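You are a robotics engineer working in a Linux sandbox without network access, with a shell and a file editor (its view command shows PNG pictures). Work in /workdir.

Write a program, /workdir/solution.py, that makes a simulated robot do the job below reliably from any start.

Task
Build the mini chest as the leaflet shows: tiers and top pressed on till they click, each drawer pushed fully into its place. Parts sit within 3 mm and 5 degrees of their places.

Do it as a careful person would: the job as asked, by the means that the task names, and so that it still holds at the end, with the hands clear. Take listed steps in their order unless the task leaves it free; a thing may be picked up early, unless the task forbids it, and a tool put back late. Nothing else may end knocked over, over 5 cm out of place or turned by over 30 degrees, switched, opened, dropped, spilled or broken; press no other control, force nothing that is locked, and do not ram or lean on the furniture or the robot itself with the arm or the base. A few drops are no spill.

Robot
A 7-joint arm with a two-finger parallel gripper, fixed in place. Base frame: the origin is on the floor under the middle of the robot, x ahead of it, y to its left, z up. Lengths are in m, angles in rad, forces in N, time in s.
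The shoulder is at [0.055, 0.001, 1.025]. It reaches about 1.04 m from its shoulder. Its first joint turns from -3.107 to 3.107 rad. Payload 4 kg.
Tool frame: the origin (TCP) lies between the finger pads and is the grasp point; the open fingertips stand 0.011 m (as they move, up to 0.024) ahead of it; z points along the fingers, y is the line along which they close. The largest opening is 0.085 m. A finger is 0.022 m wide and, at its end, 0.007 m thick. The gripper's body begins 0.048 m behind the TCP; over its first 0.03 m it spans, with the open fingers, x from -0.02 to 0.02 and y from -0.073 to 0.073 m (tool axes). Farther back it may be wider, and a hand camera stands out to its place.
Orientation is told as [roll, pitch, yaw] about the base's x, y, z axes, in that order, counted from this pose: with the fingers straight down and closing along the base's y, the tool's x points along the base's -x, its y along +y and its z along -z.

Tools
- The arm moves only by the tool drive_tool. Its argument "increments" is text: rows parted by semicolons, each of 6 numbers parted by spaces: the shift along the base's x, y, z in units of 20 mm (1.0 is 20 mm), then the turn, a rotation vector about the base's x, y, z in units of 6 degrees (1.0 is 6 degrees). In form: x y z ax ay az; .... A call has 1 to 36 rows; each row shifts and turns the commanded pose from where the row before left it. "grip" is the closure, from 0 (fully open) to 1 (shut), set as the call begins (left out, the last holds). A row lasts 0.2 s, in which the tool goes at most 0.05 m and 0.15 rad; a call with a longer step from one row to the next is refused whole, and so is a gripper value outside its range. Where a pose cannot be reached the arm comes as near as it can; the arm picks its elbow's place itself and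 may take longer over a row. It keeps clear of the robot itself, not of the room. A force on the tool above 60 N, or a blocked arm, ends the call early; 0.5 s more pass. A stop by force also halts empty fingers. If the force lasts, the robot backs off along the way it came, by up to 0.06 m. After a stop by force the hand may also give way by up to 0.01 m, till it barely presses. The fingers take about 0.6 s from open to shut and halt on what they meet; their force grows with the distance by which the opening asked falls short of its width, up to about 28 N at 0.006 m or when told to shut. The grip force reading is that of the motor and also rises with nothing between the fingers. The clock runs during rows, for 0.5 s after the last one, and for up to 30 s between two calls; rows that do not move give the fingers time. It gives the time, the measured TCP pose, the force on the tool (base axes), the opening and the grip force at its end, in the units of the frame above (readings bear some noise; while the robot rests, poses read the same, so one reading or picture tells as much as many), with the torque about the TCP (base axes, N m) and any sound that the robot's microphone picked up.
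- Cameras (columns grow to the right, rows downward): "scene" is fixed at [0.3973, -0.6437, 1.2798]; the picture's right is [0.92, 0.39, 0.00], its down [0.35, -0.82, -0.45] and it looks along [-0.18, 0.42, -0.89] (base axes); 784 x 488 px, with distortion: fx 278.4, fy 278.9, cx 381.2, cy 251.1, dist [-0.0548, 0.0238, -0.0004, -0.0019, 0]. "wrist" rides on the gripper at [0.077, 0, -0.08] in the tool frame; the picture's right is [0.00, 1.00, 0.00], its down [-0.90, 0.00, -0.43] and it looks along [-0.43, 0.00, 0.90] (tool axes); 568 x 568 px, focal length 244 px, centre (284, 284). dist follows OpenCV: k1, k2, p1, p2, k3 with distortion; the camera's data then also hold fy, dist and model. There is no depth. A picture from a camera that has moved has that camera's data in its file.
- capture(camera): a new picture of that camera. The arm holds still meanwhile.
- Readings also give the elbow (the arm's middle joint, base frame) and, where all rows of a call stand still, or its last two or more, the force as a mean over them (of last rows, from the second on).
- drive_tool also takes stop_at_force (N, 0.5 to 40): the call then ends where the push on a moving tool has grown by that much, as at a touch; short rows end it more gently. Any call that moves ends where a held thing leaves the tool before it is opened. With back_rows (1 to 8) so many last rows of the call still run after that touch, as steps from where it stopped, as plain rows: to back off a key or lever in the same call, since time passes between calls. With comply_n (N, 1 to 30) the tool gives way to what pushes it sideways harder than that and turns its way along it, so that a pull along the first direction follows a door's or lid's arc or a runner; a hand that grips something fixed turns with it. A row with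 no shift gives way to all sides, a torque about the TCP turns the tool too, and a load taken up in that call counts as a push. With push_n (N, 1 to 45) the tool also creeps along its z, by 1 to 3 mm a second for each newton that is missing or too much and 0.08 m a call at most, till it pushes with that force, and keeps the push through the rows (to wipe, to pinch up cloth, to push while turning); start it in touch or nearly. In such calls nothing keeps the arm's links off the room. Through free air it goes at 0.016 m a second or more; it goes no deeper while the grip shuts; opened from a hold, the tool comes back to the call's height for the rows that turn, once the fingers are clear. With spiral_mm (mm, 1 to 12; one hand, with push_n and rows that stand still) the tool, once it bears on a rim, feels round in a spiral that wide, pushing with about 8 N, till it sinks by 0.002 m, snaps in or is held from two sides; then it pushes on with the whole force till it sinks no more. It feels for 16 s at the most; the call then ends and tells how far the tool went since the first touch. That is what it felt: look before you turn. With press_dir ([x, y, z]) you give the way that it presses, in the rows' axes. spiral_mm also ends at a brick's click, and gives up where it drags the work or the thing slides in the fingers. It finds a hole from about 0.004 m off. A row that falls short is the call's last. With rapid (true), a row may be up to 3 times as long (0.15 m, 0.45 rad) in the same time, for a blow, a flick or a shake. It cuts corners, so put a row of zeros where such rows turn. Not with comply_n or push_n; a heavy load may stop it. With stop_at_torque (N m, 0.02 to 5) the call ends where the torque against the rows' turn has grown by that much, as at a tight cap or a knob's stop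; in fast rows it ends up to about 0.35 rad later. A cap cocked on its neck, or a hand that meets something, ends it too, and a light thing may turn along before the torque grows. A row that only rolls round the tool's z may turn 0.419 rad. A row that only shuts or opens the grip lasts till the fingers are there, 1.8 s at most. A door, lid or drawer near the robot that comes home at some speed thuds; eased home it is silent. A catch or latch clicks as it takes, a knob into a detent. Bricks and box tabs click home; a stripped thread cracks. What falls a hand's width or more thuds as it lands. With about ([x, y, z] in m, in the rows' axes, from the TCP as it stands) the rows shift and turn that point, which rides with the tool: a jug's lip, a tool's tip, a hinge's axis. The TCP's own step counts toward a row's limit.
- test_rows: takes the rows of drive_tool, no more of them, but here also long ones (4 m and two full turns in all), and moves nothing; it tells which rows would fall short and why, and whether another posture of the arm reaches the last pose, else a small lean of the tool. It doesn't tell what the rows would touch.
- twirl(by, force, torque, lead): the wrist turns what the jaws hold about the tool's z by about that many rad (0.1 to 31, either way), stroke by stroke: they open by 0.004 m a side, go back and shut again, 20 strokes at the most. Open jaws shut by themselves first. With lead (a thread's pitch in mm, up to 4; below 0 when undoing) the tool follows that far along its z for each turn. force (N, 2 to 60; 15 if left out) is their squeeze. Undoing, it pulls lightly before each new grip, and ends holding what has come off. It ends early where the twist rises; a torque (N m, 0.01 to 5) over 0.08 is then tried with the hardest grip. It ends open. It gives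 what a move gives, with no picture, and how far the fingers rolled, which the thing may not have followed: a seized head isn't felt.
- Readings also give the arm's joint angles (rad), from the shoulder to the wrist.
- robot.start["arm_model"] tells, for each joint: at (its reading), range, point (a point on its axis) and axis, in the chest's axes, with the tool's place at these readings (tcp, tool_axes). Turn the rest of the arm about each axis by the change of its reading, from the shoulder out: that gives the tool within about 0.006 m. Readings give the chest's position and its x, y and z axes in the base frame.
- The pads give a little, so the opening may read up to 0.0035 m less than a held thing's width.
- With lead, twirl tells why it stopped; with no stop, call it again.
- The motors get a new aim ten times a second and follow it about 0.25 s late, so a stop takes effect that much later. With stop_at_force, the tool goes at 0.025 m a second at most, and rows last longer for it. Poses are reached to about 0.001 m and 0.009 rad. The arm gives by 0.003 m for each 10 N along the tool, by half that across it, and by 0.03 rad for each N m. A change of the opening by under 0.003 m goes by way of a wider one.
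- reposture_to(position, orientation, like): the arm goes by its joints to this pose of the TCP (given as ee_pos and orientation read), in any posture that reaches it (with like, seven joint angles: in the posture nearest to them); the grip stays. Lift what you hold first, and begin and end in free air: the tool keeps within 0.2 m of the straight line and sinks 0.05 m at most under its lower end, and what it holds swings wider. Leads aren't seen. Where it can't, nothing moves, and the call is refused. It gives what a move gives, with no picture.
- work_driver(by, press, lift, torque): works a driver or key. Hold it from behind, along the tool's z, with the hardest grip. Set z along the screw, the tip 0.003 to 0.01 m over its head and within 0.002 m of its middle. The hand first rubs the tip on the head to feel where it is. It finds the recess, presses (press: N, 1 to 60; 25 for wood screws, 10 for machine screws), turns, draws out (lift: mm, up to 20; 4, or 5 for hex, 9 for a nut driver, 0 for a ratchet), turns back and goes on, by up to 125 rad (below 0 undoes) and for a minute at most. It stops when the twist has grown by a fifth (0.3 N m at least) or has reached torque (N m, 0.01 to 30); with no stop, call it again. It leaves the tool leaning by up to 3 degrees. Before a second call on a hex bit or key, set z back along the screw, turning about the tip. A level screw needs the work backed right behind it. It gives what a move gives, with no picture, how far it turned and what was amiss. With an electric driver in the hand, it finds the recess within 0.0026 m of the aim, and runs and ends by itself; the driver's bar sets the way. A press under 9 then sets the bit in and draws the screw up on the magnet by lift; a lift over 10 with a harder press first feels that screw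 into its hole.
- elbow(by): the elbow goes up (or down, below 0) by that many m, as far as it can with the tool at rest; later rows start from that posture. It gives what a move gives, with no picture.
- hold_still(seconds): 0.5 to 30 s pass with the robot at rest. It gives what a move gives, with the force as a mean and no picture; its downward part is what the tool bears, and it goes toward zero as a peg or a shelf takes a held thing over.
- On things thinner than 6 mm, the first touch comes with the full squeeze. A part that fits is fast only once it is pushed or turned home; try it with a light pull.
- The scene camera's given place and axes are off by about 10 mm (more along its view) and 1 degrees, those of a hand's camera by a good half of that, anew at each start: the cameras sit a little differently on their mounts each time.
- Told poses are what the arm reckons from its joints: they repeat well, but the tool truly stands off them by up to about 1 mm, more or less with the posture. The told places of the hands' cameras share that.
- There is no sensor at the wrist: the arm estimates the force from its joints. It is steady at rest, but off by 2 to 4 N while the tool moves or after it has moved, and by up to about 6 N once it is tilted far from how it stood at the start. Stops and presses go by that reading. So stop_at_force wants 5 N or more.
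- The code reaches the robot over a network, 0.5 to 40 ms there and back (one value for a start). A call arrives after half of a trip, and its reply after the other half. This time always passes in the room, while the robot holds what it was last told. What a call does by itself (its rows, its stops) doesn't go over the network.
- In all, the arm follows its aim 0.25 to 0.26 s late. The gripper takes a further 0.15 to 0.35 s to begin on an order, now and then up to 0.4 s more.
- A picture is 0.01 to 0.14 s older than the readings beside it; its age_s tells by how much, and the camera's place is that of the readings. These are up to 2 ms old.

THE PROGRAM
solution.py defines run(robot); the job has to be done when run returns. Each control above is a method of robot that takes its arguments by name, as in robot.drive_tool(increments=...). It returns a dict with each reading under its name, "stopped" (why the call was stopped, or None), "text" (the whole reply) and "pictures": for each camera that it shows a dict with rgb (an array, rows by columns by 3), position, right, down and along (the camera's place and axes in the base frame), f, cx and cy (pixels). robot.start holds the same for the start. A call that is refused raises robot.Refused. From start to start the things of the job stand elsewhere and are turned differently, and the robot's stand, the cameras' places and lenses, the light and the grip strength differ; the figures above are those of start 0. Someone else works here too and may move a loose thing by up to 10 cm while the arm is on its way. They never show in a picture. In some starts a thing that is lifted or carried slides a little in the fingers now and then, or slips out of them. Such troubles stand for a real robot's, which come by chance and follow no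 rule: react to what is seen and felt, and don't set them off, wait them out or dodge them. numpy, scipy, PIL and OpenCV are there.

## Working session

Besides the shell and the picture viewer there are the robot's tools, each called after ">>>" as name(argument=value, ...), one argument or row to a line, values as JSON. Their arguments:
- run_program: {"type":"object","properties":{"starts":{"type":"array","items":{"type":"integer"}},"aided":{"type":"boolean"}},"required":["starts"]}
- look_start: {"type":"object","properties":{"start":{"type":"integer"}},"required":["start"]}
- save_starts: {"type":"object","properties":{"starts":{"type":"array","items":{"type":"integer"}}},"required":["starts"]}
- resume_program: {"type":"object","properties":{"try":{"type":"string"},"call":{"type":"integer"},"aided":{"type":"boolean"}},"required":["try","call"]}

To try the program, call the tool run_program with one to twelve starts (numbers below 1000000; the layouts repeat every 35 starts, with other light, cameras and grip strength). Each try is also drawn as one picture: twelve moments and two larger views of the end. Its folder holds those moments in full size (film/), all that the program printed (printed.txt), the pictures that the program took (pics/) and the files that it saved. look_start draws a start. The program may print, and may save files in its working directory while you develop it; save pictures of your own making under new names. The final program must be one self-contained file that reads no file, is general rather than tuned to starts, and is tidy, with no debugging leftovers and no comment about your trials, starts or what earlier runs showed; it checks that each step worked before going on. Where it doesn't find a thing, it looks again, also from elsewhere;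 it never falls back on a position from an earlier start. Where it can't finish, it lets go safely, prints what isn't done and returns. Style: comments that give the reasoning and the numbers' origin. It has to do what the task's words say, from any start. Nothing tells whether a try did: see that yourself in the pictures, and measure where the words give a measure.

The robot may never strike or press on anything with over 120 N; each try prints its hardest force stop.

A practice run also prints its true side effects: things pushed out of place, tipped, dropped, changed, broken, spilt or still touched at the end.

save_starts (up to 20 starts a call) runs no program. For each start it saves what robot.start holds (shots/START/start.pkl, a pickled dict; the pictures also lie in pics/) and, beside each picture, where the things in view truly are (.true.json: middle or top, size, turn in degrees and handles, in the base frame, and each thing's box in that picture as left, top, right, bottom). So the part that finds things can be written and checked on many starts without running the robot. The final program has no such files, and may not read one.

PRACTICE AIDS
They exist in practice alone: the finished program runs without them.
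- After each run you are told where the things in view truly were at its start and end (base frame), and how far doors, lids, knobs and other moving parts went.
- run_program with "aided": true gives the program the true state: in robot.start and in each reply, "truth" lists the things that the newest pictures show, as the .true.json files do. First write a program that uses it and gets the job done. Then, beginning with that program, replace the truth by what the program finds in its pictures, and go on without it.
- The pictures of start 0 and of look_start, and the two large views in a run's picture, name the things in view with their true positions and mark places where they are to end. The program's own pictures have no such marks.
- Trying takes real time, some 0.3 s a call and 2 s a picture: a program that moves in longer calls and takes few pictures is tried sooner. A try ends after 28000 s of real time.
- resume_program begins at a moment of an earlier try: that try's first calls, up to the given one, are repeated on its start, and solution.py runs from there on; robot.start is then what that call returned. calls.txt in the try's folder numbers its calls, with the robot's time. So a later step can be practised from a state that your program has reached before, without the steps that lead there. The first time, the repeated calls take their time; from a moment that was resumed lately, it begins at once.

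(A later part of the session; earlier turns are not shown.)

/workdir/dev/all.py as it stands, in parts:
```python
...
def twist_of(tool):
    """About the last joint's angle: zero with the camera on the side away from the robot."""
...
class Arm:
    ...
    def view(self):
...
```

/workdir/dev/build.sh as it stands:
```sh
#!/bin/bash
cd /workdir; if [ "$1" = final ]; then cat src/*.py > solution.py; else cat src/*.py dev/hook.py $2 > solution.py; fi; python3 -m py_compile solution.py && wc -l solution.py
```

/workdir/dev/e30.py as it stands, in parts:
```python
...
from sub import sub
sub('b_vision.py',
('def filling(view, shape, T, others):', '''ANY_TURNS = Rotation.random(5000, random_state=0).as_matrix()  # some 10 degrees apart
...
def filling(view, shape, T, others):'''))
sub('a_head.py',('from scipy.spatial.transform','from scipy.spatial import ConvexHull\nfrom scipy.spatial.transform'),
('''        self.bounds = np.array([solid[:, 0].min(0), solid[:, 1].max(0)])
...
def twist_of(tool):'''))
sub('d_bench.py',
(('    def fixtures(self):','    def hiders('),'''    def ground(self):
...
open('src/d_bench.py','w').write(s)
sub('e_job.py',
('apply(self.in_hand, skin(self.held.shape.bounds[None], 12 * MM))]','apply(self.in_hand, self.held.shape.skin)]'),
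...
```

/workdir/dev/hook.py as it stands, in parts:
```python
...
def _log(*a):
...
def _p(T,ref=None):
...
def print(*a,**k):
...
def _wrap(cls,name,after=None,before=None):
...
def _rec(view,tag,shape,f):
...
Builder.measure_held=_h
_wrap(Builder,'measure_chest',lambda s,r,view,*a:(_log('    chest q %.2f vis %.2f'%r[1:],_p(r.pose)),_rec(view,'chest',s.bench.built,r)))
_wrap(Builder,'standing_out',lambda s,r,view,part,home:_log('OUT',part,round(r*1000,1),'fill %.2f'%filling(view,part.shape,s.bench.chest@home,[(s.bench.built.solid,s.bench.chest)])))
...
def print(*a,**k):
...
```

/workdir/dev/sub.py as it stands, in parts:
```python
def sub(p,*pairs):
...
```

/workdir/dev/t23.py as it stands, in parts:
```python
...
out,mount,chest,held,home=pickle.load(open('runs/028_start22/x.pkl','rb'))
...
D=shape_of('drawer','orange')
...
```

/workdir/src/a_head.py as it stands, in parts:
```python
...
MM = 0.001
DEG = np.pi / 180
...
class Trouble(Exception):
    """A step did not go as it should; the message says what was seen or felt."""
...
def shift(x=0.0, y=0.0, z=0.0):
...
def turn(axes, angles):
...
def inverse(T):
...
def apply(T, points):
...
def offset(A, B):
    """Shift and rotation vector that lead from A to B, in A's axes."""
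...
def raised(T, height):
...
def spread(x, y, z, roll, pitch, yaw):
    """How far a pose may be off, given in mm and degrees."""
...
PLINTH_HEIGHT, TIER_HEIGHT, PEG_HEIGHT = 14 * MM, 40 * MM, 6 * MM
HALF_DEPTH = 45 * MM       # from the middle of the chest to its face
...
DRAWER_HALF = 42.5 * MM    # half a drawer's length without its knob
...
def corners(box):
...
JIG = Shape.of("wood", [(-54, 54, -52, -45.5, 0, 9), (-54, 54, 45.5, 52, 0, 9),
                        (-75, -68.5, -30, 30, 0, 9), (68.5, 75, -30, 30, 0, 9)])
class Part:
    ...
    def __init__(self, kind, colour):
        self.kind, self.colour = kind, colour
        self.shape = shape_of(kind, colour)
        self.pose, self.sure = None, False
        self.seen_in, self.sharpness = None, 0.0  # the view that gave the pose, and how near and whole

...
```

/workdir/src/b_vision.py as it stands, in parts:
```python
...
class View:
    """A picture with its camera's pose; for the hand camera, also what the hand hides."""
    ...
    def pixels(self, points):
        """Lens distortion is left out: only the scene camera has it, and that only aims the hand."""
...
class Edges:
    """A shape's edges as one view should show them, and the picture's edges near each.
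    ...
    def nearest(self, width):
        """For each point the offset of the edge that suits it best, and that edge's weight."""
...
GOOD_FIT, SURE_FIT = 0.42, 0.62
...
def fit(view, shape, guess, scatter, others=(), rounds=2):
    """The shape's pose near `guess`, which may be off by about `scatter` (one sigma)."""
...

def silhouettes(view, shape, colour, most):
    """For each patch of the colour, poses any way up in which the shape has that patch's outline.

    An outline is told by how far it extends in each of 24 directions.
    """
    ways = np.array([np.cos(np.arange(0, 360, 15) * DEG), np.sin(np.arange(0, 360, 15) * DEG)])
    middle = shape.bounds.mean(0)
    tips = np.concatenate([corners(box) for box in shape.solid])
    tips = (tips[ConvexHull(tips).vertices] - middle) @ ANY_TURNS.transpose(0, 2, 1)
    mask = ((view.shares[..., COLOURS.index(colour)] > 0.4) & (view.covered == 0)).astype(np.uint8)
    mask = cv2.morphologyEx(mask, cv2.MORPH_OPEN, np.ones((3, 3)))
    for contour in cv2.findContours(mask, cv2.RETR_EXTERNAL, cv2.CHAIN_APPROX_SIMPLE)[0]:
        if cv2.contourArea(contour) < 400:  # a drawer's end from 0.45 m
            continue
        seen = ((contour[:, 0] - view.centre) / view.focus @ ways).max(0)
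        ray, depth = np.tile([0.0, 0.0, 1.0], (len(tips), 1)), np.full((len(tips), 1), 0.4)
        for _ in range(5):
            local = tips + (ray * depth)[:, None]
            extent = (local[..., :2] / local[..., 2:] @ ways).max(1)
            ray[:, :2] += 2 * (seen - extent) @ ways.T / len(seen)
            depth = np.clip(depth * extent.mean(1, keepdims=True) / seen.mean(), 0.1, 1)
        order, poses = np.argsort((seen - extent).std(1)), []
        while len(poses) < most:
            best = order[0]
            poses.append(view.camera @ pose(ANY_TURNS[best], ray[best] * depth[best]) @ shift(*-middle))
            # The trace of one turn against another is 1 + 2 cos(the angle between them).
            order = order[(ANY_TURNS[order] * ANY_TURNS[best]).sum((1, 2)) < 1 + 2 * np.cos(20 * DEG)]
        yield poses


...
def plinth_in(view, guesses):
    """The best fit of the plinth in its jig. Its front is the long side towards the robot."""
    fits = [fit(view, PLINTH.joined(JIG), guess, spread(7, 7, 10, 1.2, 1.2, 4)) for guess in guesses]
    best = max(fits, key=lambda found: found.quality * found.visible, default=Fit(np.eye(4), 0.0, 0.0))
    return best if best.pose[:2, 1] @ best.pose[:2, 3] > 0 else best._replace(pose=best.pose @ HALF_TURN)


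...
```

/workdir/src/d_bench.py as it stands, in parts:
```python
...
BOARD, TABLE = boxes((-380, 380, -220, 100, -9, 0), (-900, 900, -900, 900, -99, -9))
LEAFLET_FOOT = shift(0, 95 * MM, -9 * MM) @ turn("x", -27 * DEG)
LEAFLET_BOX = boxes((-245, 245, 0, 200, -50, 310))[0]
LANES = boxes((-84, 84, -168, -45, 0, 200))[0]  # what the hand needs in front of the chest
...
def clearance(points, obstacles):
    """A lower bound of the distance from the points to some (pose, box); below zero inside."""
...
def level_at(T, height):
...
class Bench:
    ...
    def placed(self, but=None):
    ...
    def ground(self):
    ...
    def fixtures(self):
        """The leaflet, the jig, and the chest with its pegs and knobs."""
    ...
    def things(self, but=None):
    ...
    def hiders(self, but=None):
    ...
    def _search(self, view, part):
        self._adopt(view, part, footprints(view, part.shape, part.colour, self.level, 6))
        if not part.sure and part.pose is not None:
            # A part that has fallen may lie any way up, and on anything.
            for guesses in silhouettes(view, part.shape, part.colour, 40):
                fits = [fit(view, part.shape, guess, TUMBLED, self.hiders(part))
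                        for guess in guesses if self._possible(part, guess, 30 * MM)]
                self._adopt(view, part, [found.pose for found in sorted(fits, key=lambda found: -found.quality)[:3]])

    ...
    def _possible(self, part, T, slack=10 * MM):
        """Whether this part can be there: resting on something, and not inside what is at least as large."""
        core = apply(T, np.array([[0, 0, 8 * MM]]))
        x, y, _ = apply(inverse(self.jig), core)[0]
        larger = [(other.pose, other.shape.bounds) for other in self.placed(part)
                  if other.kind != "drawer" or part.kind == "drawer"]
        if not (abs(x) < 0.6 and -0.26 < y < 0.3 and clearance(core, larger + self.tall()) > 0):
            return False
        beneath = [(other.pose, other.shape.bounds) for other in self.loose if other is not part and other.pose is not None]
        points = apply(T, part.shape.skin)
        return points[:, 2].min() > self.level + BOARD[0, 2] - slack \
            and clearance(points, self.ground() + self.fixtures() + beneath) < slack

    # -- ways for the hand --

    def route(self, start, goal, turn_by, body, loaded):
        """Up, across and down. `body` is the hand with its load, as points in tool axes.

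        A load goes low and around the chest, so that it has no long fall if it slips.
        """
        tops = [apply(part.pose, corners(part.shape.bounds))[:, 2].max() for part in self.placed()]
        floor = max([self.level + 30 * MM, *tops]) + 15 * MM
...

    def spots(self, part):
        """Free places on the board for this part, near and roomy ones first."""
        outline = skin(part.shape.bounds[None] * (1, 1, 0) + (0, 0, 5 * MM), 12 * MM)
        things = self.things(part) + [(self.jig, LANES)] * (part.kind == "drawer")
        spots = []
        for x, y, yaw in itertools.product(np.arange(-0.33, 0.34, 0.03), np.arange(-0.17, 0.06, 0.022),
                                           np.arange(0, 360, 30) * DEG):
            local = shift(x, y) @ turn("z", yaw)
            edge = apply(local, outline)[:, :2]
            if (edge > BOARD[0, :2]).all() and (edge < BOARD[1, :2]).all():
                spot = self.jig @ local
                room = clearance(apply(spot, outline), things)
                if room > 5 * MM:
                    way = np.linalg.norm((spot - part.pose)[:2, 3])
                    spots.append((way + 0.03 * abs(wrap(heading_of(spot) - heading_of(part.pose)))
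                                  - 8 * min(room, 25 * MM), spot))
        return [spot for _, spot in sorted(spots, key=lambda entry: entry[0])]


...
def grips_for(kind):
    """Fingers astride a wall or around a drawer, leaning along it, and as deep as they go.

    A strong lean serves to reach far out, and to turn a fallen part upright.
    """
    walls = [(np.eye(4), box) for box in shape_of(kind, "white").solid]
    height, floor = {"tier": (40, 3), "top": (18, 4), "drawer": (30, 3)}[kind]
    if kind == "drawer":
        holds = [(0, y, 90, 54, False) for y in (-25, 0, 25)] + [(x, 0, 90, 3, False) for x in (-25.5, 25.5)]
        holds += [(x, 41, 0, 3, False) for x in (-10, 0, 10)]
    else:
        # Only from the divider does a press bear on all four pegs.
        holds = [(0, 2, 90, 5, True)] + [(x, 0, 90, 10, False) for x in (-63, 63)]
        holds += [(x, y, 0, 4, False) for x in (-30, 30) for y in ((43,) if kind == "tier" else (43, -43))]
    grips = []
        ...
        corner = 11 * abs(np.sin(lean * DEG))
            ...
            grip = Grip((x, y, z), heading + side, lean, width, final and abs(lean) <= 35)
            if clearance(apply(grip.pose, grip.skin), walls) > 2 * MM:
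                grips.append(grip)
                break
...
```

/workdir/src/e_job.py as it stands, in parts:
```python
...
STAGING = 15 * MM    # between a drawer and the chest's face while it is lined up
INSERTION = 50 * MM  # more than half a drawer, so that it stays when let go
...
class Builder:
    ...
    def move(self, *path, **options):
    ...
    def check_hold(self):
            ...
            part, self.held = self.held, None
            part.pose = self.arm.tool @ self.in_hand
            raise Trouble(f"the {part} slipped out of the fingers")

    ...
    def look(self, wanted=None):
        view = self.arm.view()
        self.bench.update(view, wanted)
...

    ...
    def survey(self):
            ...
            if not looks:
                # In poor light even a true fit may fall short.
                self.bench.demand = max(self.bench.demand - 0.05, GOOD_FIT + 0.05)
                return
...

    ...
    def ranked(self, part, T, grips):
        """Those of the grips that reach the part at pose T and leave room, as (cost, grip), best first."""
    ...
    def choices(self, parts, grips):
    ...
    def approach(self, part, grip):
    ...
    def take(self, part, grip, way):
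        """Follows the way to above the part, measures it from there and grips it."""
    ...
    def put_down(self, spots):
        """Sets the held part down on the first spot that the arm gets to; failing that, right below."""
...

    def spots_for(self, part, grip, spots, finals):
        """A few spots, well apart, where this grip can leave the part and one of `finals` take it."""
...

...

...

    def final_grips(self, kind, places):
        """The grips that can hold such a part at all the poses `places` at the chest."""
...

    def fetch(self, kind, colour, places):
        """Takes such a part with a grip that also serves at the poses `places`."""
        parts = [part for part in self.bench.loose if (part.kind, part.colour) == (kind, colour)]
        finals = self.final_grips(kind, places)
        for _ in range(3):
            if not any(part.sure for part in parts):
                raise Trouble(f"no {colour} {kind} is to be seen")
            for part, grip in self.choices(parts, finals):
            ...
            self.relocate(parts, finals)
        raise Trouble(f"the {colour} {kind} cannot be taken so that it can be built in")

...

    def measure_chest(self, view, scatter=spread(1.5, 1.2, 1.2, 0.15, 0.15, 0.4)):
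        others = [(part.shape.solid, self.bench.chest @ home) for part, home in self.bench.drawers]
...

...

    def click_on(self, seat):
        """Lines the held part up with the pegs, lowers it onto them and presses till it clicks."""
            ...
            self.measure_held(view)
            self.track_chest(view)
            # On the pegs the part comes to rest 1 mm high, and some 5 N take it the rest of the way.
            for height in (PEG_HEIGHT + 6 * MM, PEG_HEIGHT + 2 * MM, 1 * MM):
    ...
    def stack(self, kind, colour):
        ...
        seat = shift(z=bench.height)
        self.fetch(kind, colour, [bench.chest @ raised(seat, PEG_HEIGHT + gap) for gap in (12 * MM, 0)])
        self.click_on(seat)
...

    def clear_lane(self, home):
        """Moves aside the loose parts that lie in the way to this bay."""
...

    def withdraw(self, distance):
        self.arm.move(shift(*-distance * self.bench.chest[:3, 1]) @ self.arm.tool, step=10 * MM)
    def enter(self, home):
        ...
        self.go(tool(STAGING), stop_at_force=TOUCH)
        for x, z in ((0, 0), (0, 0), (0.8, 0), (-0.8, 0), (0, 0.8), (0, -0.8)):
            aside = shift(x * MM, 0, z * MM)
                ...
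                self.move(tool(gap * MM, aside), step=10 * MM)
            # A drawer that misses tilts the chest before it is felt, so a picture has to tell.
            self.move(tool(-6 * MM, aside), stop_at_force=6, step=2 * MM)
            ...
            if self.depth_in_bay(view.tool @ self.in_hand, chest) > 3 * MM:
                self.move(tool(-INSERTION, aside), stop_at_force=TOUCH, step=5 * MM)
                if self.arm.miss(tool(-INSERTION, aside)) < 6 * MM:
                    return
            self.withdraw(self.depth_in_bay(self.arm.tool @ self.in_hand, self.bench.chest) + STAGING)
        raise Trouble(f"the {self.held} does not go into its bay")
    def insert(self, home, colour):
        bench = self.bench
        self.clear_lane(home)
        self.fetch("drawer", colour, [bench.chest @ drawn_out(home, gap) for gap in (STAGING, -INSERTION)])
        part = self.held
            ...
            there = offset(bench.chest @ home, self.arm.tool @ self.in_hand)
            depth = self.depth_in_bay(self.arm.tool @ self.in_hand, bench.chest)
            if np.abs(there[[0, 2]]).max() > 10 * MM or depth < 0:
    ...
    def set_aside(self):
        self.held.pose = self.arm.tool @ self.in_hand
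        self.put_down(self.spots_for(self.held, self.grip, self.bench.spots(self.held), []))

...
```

View /workdir/dev/a.jpg

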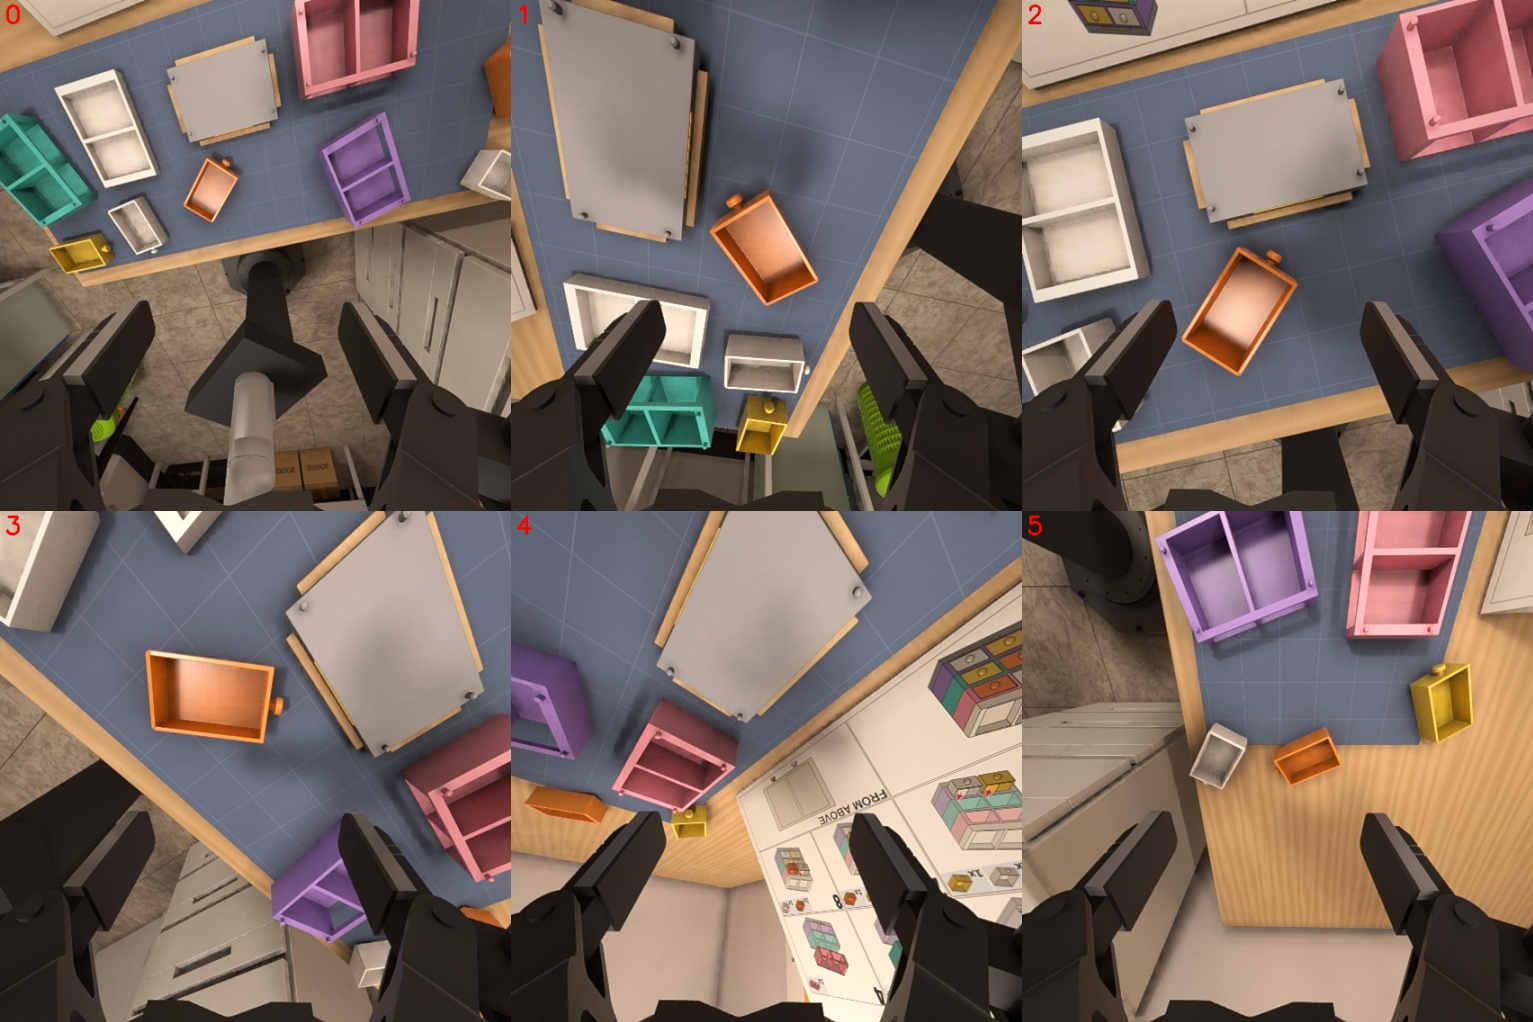

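```bash
cd /workdir; cat > dev/e31.py <<'E'
import sys; sys.path.insert(0,'dev')
from sub import sub
sub('a_head.py',
('''        self.pose, self.sure = None, False
''','''        self.pose, self.sure, self.fallen = None, False, False
'''))
sub('b_vision.py',
('def silhouettes(view, shape, colour, most):','def silhouettes(view, shape, colour, known, most):'),
('''    An outline is told by how far it extends in each of 24 directions.
''','''    An outline is told by how far it extends in each of 24 directions. `known` are the
    corners of things that explain a patch already.
'''),
('''    mask = cv2.morphologyEx(mask''','''    for thing in known:
        cv2.fillConvexPoly(mask, cv2.convexHull(view.pixels(thing).round().astype(np.int32)), 0)
    mask = cv2.morphologyEx(mask'''),
('np.ones((3, 3)))','np.ones((5, 5)))'))
sub('d_bench.py',
('shift(0, 95 * MM, -9 * MM)','shift(0, 100 * MM, -9 * MM)'),
('(-245, 245, 0, 200, -50, 310)','(-240, 240, 0, 200, -50, 310)'),
(('        if not part.sure and part.pose is not None:','                fits = [fit(view'),'''        if part.fallen and not part.sure:
            # It may lie any way up, and on anything.
            known = [apply(other.pose, corners(other.shape.bounds)) for other in self.placed()
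                     if other.colour == part.colour]
            for guesses in silhouettes(view, part.shape, part.colour, known, 40):
'''),
(('        points = apply(T, part.shape.skin)','    # -- ways'),'''        sunk = apply(raised(T, -slack), part.shape.skin)
        return sunk[:, 2].min() > self.level + BOARD[0, 2] - 2 * slack \\
            and clearance(sunk, self.ground() + self.fixtures() + beneath) < 0

'''),
('''    def spots(self, part):
        """Free places''','''    def spots(self, part, shunned=()):
        """Free places'''),
('''self.things(part) + [(self.jig, LANES)] * (part.kind == "drawer")''','''[*self.things(part), *shunned]'''),
('walls) > 2 * MM:','walls) > 3.4 * MM:'),
)
sub('e_job.py',
('''            part.pose = self.arm.tool @ self.in_hand
            raise''','''            part.pose, part.fallen = level_at(self.arm.tool @ self.in_hand, self.bench.level), True
            raise'''),
('''                # In poor light even a true fit may fall short.
''','''                # In poor light even a true fit may fall short; or the part has been knocked over.
                for part in self.bench.loose:
                    part.fallen |= not part.sure
'''),
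(('    def spots_for(','    def final_grips'),'''    def spots_for(self, part, spots, *grip_sets, most_twist=np.pi):
        """A few of the spots, well apart, at which a grip of each set reaches the part."""
        def reached(spot, grips):
            return any(self.ranked(part, spot, [grip]) for grip in grips if abs(twist_of(spot @ grip.pose)) <= most_twist)

        chosen = []
        for spot in spots:
            apart = all(np.linalg.norm(offset(other, spot) * (1, 1, 0, 0, 0, 0.08)) > 0.1 for other in chosen)
            if apart and all(reached(spot, grips) for grips in grip_sets):
                chosen.append(spot)
                if len(chosen) == 4:
                    break
        return chosen

    def relocate(self, parts, finals):
        """Moves one of the parts to a place where one of the grips `finals` can take it."""
        shunned = [(self.bench.jig, LANES)] * (parts[0].kind == "drawer")
        free = {part: self.bench.spots(part, shunned) for part in parts if part.sure}
        for part, grip in self.choices(parts, self.grips[parts[0].kind])[:25]:
            spots = self.spots_for(part, free[part], [grip], finals, most_twist=165 * DEG)
            way = spots and self.approach(part, grip)
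            if way:
                self.take(part, grip, way)
                self.put_down(spots)
                return
        for part in parts:
            part.sure = False
        raise Trouble(f"no grip reaches the {parts[0]}")

'''),
(('    def fetch(self','        finals = self.final_grips'),'''    def fetch(self, parts, places):
        """Takes one of these like parts with a grip that also serves at the poses `places`."""
'''),
('self.final_grips(kind, places)\n','self.final_grips(parts[0].kind, places)\n'),
('f"no {colour} {kind} is to be seen"','f"no {parts[0]} is to be seen"'),
('f"the {colour} {kind} cannot be taken','f"the {parts[0]} cannot be taken'),
('self.fetch(kind, colour, [bench.chest @ raised(seat, PEG_HEIGHT + gap) for gap in (12 * MM, 0)])',
 '''parts = [part for part in bench.loose if (part.kind, part.colour) == (kind, colour)]
        self.fetch(parts, [bench.chest @ raised(seat, PEG_HEIGHT + gap) for gap in (12 * MM, 0)])'''),
(('    def measure_chest(','    def click_on'),'''    def before_chest(self, view):
        """What hides some of the chest in this view."""
        others = [(part.shape.solid, self.bench.chest @ home) for part, home in self.bench.drawers]
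        others += [(JIG.solid, self.bench.jig), *self.bench.hiders()[1:]]
        if self.held:
            others.append((self.held.shape.solid, view.tool @ self.in_hand))
        return others

    def track_chest(self, view, scatter=spread(1.5, 1.2, 1.2, 0.15, 0.15, 0.4)):
        """The plinth has play in its jig, and the arm's own error differs with its posture."""
        found = fit(view, self.bench.built, self.bench.chest, scatter, self.before_chest(view))
        if found.quality > GOOD_FIT:
            self.bench.chest = found.pose

'''),
(('    def clear_lane(','    def withdraw'),'''    def clear_lane(self, home, colour):
        """Moves aside what lies in the way to this bay, and returns the drawers to choose from.

        A drawer that belongs in the bay may stay, and is then the only choice.
        """
        lane = LANES * (0.6, 1, 1) + home[:3, 3] * (1, 0, 1) - (0, 0, 8 * MM)
        for _ in range(len(self.bench.loose) + 1):
            inside = [part for part in self.bench.placed()
                      if clearance(apply(part.pose, part.shape.skin), [(self.bench.chest, lane)]) < 0]
            wrong = [part for part in inside if part.colour != colour]
            if not wrong and len(inside) < 2:
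                return inside or [part for part in self.bench.loose if part.colour == colour]
            self.relocate(wrong or inside, [grip for grip in self.grips["drawer"] if grip.final and grip.lean > 20 * DEG])
        raise Trouble("the way to the bay stays blocked")

    def depth_in_bay(self):
        """How far the back of the held drawer is behind the chest's face."""
        drawer = inverse(self.bench.chest) @ self.arm.tool @ self.in_hand
        return apply(drawer, np.array([0, DRAWER_HALF, 15 * MM]))[1] + HALF_DEPTH

    def chest_tilt(self, view):
        """How far the chest is tipped back over its hind edge."""
        def match(tilt):
            T = self.bench.chest @ shift(y=HALF_DEPTH) @ turn("x", -tilt) @ shift(y=-HALF_DEPTH)
            return Edges(view, self.bench.built, T, self.before_chest(view), 3).nearest(1.5)[1].mean()

        return max(np.arange(0, 6, 0.25) * DEG, key=match)

'''),
(('        for x, z in ((0, 0), (0, 0), (0.8','            view = self.arm.view()'),'''        # Rounded edges guide a drawer in from about 1.5 mm off, so later tries feel around by that much.
        for x, z in ((0, 0), (0, 0), (1.5, 0), (-1.5, 0), (0, 1.5), (0, -1.5)):
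            aside = shift(x * MM, 0, z * MM)
'''),
('''            self.track_chest(view)
            if not self.arm.can_follow''','''            # The drawer hides most of the chest, so this view counts for less than the look before it.
            self.track_chest(view, spread(0.5, 0.5, 0.4, 0.1, 0.1, 0.2))
            if not self.arm.can_follow'''),
(('            # A drawer that misses tilts','                self.move(tool(-INSERTION'),'''            # A drawer that misses may tip the chest before it is felt, so a picture has to tell.
            stopped = self.move(tool(-6 * MM, aside), stop_at_force=6, step=2 * MM)
            if not stopped and self.chest_tilt(self.arm.view()) * (home[2, 3] + 15 * MM) < 2.5 * MM:
'''),
('self.withdraw(self.depth_in_bay(self.arm.tool @ self.in_hand, self.bench.chest) + STAGING)','self.withdraw(self.depth_in_bay() + STAGING)'),
('''        self.clear_lane(home)
        self.fetch("drawer", colour, [''','''        parts = self.clear_lane(home, colour)
        self.fetch(parts, ['''),
('depth = self.depth_in_bay(self.arm.tool @ self.in_hand, bench.chest)','depth = self.depth_in_bay()'),
('self.spots_for(self.held, self.grip, self.bench.spots(self.held), [])','self.spots_for(self.held, self.bench.spots(self.held), [self.grip])'),
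)
s=open('dev/hook.py').read()
i=s.index("_wrap(Builder,'measure_chest'"); j=s.index('\n',i)
s=s[:i]+"""_wrap(Builder,'track_chest',lambda s,r,view,*a:(_log('    chest q %.2f vis %.2f'%_all[-1][1:],_p(_all[-1].pose)),_rec(view,'chest',s.bench.built,_all[-1])))
_wrap(Builder,'chest_tilt',lambda s,r,view:_log('    TILT %.2f'%(r/DEG)))"""+s[j:]
open('dev/hook.py','w').write(s)
E
python3 dev/e31.py && dev/build.sh dev && export OMP_NUM_THREADS=1 && python3 dev/t21.py && cat >> dev/t23.py <<'E'
print('tilt scan')
for tag,p,tool,gap in out:
    v=View(p,tool@mount,tool,gap); o=dr+[(JIG.solid,chest),(D.solid,tool@held)]
    m=[Edges(v,built,chest@shift(y=HALF_DEPTH)@turn('x',-t*DEG)@shift(y=-HALF_DEPTH),o,3).nearest(1.5)[1].mean() for t in np.arange(0,6,.25)]
    print(tag,np.argmax(m)*.25,(np.array(m)*100).astype(int))
E
python3 dev/t23.py | sed -n '/tilt scan/,$p'
```

```text
1715 solution.py
tier 226 3.5s
   (0, 2, 5) -55:40 -50:35 -45:32 -40:28 -35:25 -30:22 -25:14 -20:14 -15:14 -10:14 -5:14 0:14 5:14 10:14 15:14 20:14 25:14 30:22 35:25 40:28 45:32 50:35 55:40
   (-63, 0, 10) 0:14 5:14 10:14 15:14 20:14 25:18 30:22 35:25 40:28 45:31 50:35 55:39
   (63, 0, 10) 0:14 5:14 10:14 15:14 20:14 25:18 30:22 35:25 40:28 45:31 50:35 55:39
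   (-30, 43, 4) 0:14 5:14 10:14 15:19 20:22 25:25 30:28 35:31 40:33 45:35 50:38
   (30, 43, 4) 0:14 5:14 10:14 15:14 20:16 25:19 30:22 35:25 40:31 45:33 50:36 55:39
top 322 0.3s
   (0, 2, 5) 0:7 5:8 10:9 15:10 20:11 25:12 30:13 35:14 40:15 45:15 50:16 55:18
   (-63, 0, 10) 0:8 5:8 10:9 15:10 20:11 25:12 30:13 35:14 40:15 45:15 50:16 55:17
   (63, 0, 10) 0:8 5:8 10:9 15:10 20:11 25:12 30:13 35:14 40:15 45:15 50:16 55:17
   (-30, 43, 4) 0:8 5:8 10:9 15:10 20:11 25:12 30:13 35:14 40:15 45:15 50:16 55:17
   (-30, -43, 4) 0:8 5:8 10:9 15:10 20:11 25:12 30:13 35:14 40:15 45:15 50:16 55:17
   (30, 43, 4) 0:8 5:8 10:9 15:10 20:11 25:12 30:13 35:14 40:15 45:15 50:16 55:17
   (30, -43, 4) 0:8 5:8 10:9 15:10 20:11 25:12 30:13 35:14 40:15 45:15 50:16 55:17
drawer 334 2.4s
   (0, -25, 54) 0:6 5:7 10:8 15:9 20:10 25:11 30:12 35:13 40:14 45:14 50:15 55:16 60:16 10:9 12:10 15:10 18:10 20:11 22:11 25:12 28:12 30:12
   (0, 0, 54) 0:6 5:7 10:8 15:9 20:10 25:11 30:12 35:13 40:14 45:14 50:15 55:16 60:16
   (0, 25, 54) 0:6 5:7 10:8 15:9 20:10 25:11 30:12 35:13 40:14 45:14 50:15 55:19 60:24
   (-26, 0, 3) 0:6 5:7 10:8 15:9 20:10 25:11 30:12 35:15 40:19 45:22 50:26 55:30
   (26, 0, 3) 0:6 5:7 10:8 15:9 20:10 25:11 30:12 35:15 40:19 45:22 50:26 55:30
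   (0, 41, 3) 0:6 5:7 10:8 15:9 20:10 25:15 30:17 35:20 40:26 45:28
   (10, 41, 3) 20:10 25:11 30:12 35:15 40:19 45:22 50:22 55:26 60:28
   (0, -30, 54) 10:9 12:10 15:10 18:10 20:11 22:11 25:12 28:12 30:12
tilt scan
(0, 0, 3) 0.0 [59 56 48 39 39 40 35 30 31 30 27 24 21 22 23 20 18 17 17 15 14 13 13 13]
(0, 0, -6) 0.0 [55 51 40 36 34 27 28 28 28 25 24 20 17 16 19 19 19 17 15 14 13 12 11 10]
(0, -1, 3) 0.0 [70 64 50 38 38 38 33 28 29 27 24 21 18 19 23 21 19 17 16 15 14 13 14 13]
(0, -1, -6) 0.0 [60 54 41 35 29 27 28 28 28 25 23 19 16 16 21 19 19 16 17 15 13 11 11 10]
(0, -2, 3) 0.0 [66 56 41 31 31 29 27 28 26 23 21 18 14 13 16 15 15 14 12 11 11 10  9  9]
(0, -2, -6) 0.0 [56 53 47 36 33 30 28 27 27 26 24 18 17 16 18 17 16 18 16 15 14 14 13 12]
(0, -3, 3) 0.25 [65 69 58 42 35 34 30 26 27 28 26 24 19 16 19 20 18 16 15 14 13 14 13 12]
(0, -3, -6) 0.25 [65 66 53 39 36 34 29 28 29 28 26 24 18 16 20 20 18 17 16 14 14 13 13 12]
(0, 1, 3) 0.0 [56 54 47 40 37 34 32 32 29 27 26 23 20 20 22 19 18 17 16 14 12 12 12 11]
(0, 1, -6) 0.0 [56 52 42 36 38 33 29 27 27 26 25 20 17 16 19 17 19 17 16 12 12 13 12 10]
(0, 2, 3) 0.0 [56 48 37 37 37 32 32 33 31 30 27 23 20 19 23 22 19 17 15 15 14 12 13 12]
(0, 2, -6) 0.5 [50 55 58 49 39 37 34 30 32 30 28 28 24 21 23 23 22 21 19 17 17 18 18 17]
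(-1, -1, 3) 0.0 [63 49 36 30 28 25 26 27 26 24 21 16 14 14 16 16 16 15 13 12 11 10  9 10]
(-1, -1, -6) 0.0 [54 47 37 34 29 25 25 24 24 22 19 16 14 12 14 13 13 12 12 11 10  9  9  9]
(1, -1, 3) 0.0 [64 47 33 28 26 26 27 28 26 24 19 14 12 11 15 14 13 12 11 10 10  9  8  7]
(1, -1, -6) 0.0 [59 52 42 34 28 26 25 26 26 24 23 18 14 12 16 17 16 15 13 12 10  9  7  7]
(-2, -1, 3) 0.0 [60 54 42 32 34 33 31 31 31 27 23 19 19 20 24 21 20 18 16 14 13 13 12 11]
(-2, -1, -6) 0.0 [57 55 44 33 28 25 25 25 25 23 22 18 13 12 18 15 14 14 13 13 11 10  9  7]
(2, -1, 3) 0.0 [67 56 43 35 34 31 29 30 28 25 22 19 18 17 19 17 16 15 15 12 11 11 10 10]
(2, -1, -6) 0.25 [65 67 60 49 42 38 34 30 29 28 25 22 21 18 22 20 18 18 18 17 15 14 13 13]
```

```bash
cd /workdir; ls; wc -l src/*.py; cat src/a_head.py
```

```text
__pycache__
dev
pics
runs
shots
solution.py
src
src_024
src_026
start0
  262 src/a_head.py
  371 src/b_vision.py
  167 src/c_arm.py
  241 src/d_bench.py
  591 src/e_job.py
 1632 total
"""Builds the mini chest: three tiers and the top on the plinth, then six drawers.

Every part is found by its colour and measured by fitting a model of its edges to
pictures of the hand camera, which is first calibrated on the plinth. A part is
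measured again in the fingers just before it goes into its place, so neither a
crooked grip nor a slide on the way matters. Grips and paths are chosen by testing
a model of the hand against everything that has been seen.

Poses are 4 x 4 matrices. A part's frame has its origin in the middle of its
underside, x to the right as seen from its front, y to its back and z up.
"""

import contextlib
import itertools
from collections import namedtuple
from functools import lru_cache

import cv2
import numpy as np
from scipy.optimize import least_squares
from scipy.spatial import ConvexHull
from scipy.spatial.transform import Rotation

MM = 0.001
DEG = np.pi / 180

# The leaflet, from the bottom up: each tier with its left and its right drawer.
LEAFLET = (("purple", "yellow", "white"),
           ("teal", "orange", "yellow"),
           ("pink", "white", "orange"))


class Trouble(Exception):
    """A step did not go as it should; the message says what was seen or felt."""


# ---------------------------------------------------------------------------
# Poses
# ---------------------------------------------------------------------------

def pose(rotation=np.eye(3), origin=(0, 0, 0)):
    T = np.eye(4)
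    T[:3, :3], T[:3, 3] = rotation, origin
    return T


def shift(x=0.0, y=0.0, z=0.0):
    return pose(origin=(x, y, z))


def turn(axes, angles):
    return pose(Rotation.from_euler(axes, angles).as_matrix())


def inverse(T):
    return pose(T[:3, :3].T, -T[:3, :3].T @ T[:3, 3])


def apply(T, points):
    return points @ T[:3, :3].T + T[:3, 3]


def nudge(six):
    """The pose for a shift and a rotation vector."""
    return pose(Rotation.from_rotvec(six[3:]).as_matrix(), six[:3])


def offset(A, B):
    """Shift and rotation vector that lead from A to B, in A's axes."""
    D = inverse(A) @ B
    return np.r_[D[:3, 3], Rotation.from_matrix(D[:3, :3]).as_rotvec()]


def raised(T, height):
    return shift(z=height) @ T


def wrap(angle):
    return (angle + np.pi) % (2 * np.pi) - np.pi


def spread(x, y, z, roll, pitch, yaw):
    """How far a pose may be off, given in mm and degrees."""
    return np.r_[np.array([x, y, z]) * MM, np.array([roll, pitch, yaw]) * DEG]


FINGERS_DOWN = pose(np.diag([-1.0, 1.0, -1.0]))
HALF_TURN = turn("z", np.pi)


def pointing(heading, lean=0.0):
    """Fingers down but leaning towards `heading`; the camera rides on the other side."""
    return turn("ZY", (heading, -lean)) @ FINGERS_DOWN


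# ---------------------------------------------------------------------------
# The parts. Sizes are in mm, as measured in close pictures from several sides.
# ---------------------------------------------------------------------------

# A colour is a line in the plane (log R/G, log B/G): from washed out by glare to
# deep in shade, as read from white-balanced pictures of each part.
TINTS = {"board": ((-0.14, 0.18), (-0.20, 0.26)), "wood": ((0.12, -0.25), (0.18, -0.35)),
         "white": ((-0.05, 0.02), (0.05, -0.10)), "yellow": ((0.07, -0.45), (0.25, -1.80)),
         "orange": ((0.28, -0.22), (0.78, -1.50)), "purple": ((0.06, 0.24), (0.33, 0.80)),
         "teal": ((-0.30, -0.02), (-1.60, -0.10)), "pink": ((0.16, 0.07), (0.85, 0.19))}
COLOURS = list(TINTS)

TABLE_HEIGHT = 0.73  # a table's usual height; it only aims the first look
PLINTH_HEIGHT, TIER_HEIGHT, PEG_HEIGHT = 14 * MM, 40 * MM, 6 * MM
HALF_DEPTH = 45 * MM       # from the middle of the chest to its face
BAY_X = 30.25 * MM         # middle of a bay, which is 55.5 mm wide for a drawer of 54
BAY_FLOOR = 3 * MM         # a bay is 32 mm high for a drawer of 30
DRAWER_HALF = 42.5 * MM    # half a drawer's length without its knob
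DRAWER_HOME = -1.5 * MM    # y of a drawer that touches the back wall
KNOB = np.array([0, -53.5, 18]) * MM  # middle of the knob's face


def boxes(*rows):
    """Rows of (x0, x1, y0, y1, z0, z1) in mm, as an array [box, low or high, axis]."""
    return np.array(rows, float).reshape(-1, 3, 2).transpose(0, 2, 1) * MM


def corners(box):
    return np.array(list(itertools.product(*box.T)))


def skin(solid, step):
    """Points all over the faces of some boxes."""
    points = []
    for low, high in solid:
        axes = [np.linspace(a, b, int(np.ceil((b - a) / step)) + 1) for a, b in zip(low, high)]
        grid = np.stack(np.meshgrid(*axes), -1).reshape(-1, 3)
        points.append(grid[((grid == low) | (grid == high)).any(1)])
    return np.concatenate(points)


def box_edges(solid, step=4 * MM):
    """Points on the outer edges of a union of boxes, and the edges' directions."""
    points, along = [], []
    for box, axis in itertools.product(solid, range(3)):
        length = box[1, axis] - box[0, axis]
        count = max(1, int(length / step))
        run = np.outer((np.arange(count) + 0.5) / count * length, np.eye(3)[axis])
        for corner in corners(box):
            if corner[axis] == box[0, axis]:
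                points.append(corner + run)
                along += [axis] * count
    points, along = np.concatenate(points), np.array(along)
    # On an outer edge just one of the four quarters around it is filled.
    first, second = np.eye(3)[(along + 1) % 3], np.eye(3)[(along + 2) % 3]
    filled = 0
    for a, b in itertools.product((-1e-4, 1e-4), repeat=2):
        probe = (points + a * first + b * second)[:, None]
        filled += ((probe > solid[:, 0]) & (probe < solid[:, 1])).all(2).any(1)
    keep = np.nonzero(filled == 1)[0]
    keep = keep[np.unique(np.round(points[keep] / 2e-3), axis=0, return_index=True)[1]]
    return points[keep], np.eye(3)[along[keep]]


class Shape:
    """Coloured boxes, and points on the edges that pictures show of them."""

    def __init__(self, solid, tints, points, along):
        self.solid, self.tints, self.points, self.along = solid, tints, points, along
        self.bounds = np.array([solid[:, 0].min(0), solid[:, 1].max(0)])
        self.skin = skin(self.bounds[None], 8 * MM)

    @classmethod
    def of(cls, colour, walls, extras=(), rings=()):
        """`extras` only hide things; `rings` are round edges (y, z, radius) about y."""
        points, along = box_edges(boxes(*walls))
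        angles = np.arange(0, 360, 15) * DEG
        cos, sin = np.cos(angles), np.sin(angles)
        for y, z, radius in rings:
            ring = np.c_[radius * cos, np.full_like(cos, y), z + radius * sin] * MM
            points, along = np.r_[points, ring], np.r_[along, np.c_[-sin, 0 * cos, cos]]
        solid = boxes(*walls, *extras)
        return cls(solid, np.full(len(solid), COLOURS.index(colour)), points, along)

    def joined(self, other, origin=np.zeros(3)):
        return Shape(np.r_[self.solid, other.solid + origin], np.r_[self.tints, other.tints],
                     np.r_[self.points, other.points + origin], np.r_[self.along, other.along])


def pegs(z):
    return [(x - 2.5, x + 2.5, y - 2.5, y + 2.5, z, z + 6) for x in (-63, 63) for y in (-34, 34)]


def frame(height, floor):
    """What a tier and the top share: two sides, the divider, the back and the floor."""
    return [(-68, -58, -45, 45, 0, height), (58, 68, -45, 45, 0, height),
            (-2.5, 2.5, -45, 45, 0, height), (-68, 68, 41, 45, 0, height),
            (-68, 68, -45, 45, 0, floor)]


@lru_cache
def shape_of(kind, colour):
    if kind == "tier":
        return Shape.of(colour, frame(40, 3) + [(-68, 68, -45, -37, 35, 40)], pegs(40))
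    if kind == "top":
        return Shape.of(colour, frame(18, 4) + [(-68, 68, -45, -41, 0, 18)])
    walls = [(-27, -24, -42.5, 42.5, 0, 30), (24, 27, -42.5, 42.5, 0, 30),
             (-27, 27, -42.5, -39.5, 0, 30), (-27, 27, 39.5, 42.5, 0, 30),
             (-27, 27, -42.5, 42.5, 0, 3)]
    knob = [(-a, a, -53.4, -48.5, 18 - b, 18 + b) for a, b in ((6, 2), (4.5, 4.5), (2, 6))]
    return Shape.of(colour, walls, knob + [(-3, 3, -48.5, -42.5, 15, 21)],
                    rings=((-52.7, 18, 6.4), (-48.5, 18, 6.4)))


PLINTH = Shape.of("white", [(-68, 68, -45, 45, 0, 14)], pegs(14))
# Four wooden rails hold the plinth on the board, with half a millimetre of play.
JIG = Shape.of("wood", [(-54, 54, -52, -45.5, 0, 9), (-54, 54, 45.5, 52, 0, 9),
                        (-75, -68.5, -30, 30, 0, 9), (68.5, 75, -30, 30, 0, 9)])


class Part:
    """A part of the kit. `pose` is where it was last seen, `sure` whether that still holds."""

    def __init__(self, kind, colour):
        self.kind, self.colour = kind, colour
        self.shape = shape_of(kind, colour)
        self.pose, self.sure, self.fallen = None, False, False
        self.seen_in, self.sharpness = None, 0.0  # the view that gave the pose, and how near and whole

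    def __str__(self):
        return f"{self.colour} {self.kind}"


# ---------------------------------------------------------------------------
# The hand, in tool axes, from the robot's data and side views of it
# ---------------------------------------------------------------------------

MAX_GAP = 85 * MM


def tip_ahead(gap):
    """The fingertips swing on links of 57 mm: 24 mm ahead of the TCP shut, 11 mm open."""
    return 24 * MM - 57 * MM * (1 - np.sqrt(1 - ((gap / 2 - 5 * MM) / (57 * MM)) ** 2))


def finger_boxes(gap):
    """Tip, pad, knuckle and links of the finger on the +y side."""
    h, t = gap / 2 / MM, tip_ahead(gap) / MM
    return boxes((-11, 11, h, h + 8, t - 8, t), (-11, 11, h, h + 13, t - 37, t - 8),
                 (-20, 20, h, h + 29, t - 52, t - 37), (-20, 20, h - 8, max(50, h + 31), -50, t - 52))


HAND_BODY = boxes((-20, 20, -73, 73, -100, -48),    # the gripper's flat body
                  (-38, 38, -25, 25, -260, -98),    # its round base and the wrist,
                  (-25, 25, -38, 38, -260, -98),    # as two crossed boxes
                  (35, 100, -18, 18, -118, -78),    # the camera on its stalk
                  (30, 72, -47, 47, -170, -134),    # the wrist's sensor bar
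                  (-58, -30, -22, 22, -120, -80))   # the box opposite the camera
BODY_SKIN = skin(HAND_BODY, 13 * MM)


@lru_cache
def hand_skin(gap):
    finger = skin(finger_boxes(gap), 6 * MM)
    return np.r_[finger, finger * (1, -1, 1), BODY_SKIN]
```

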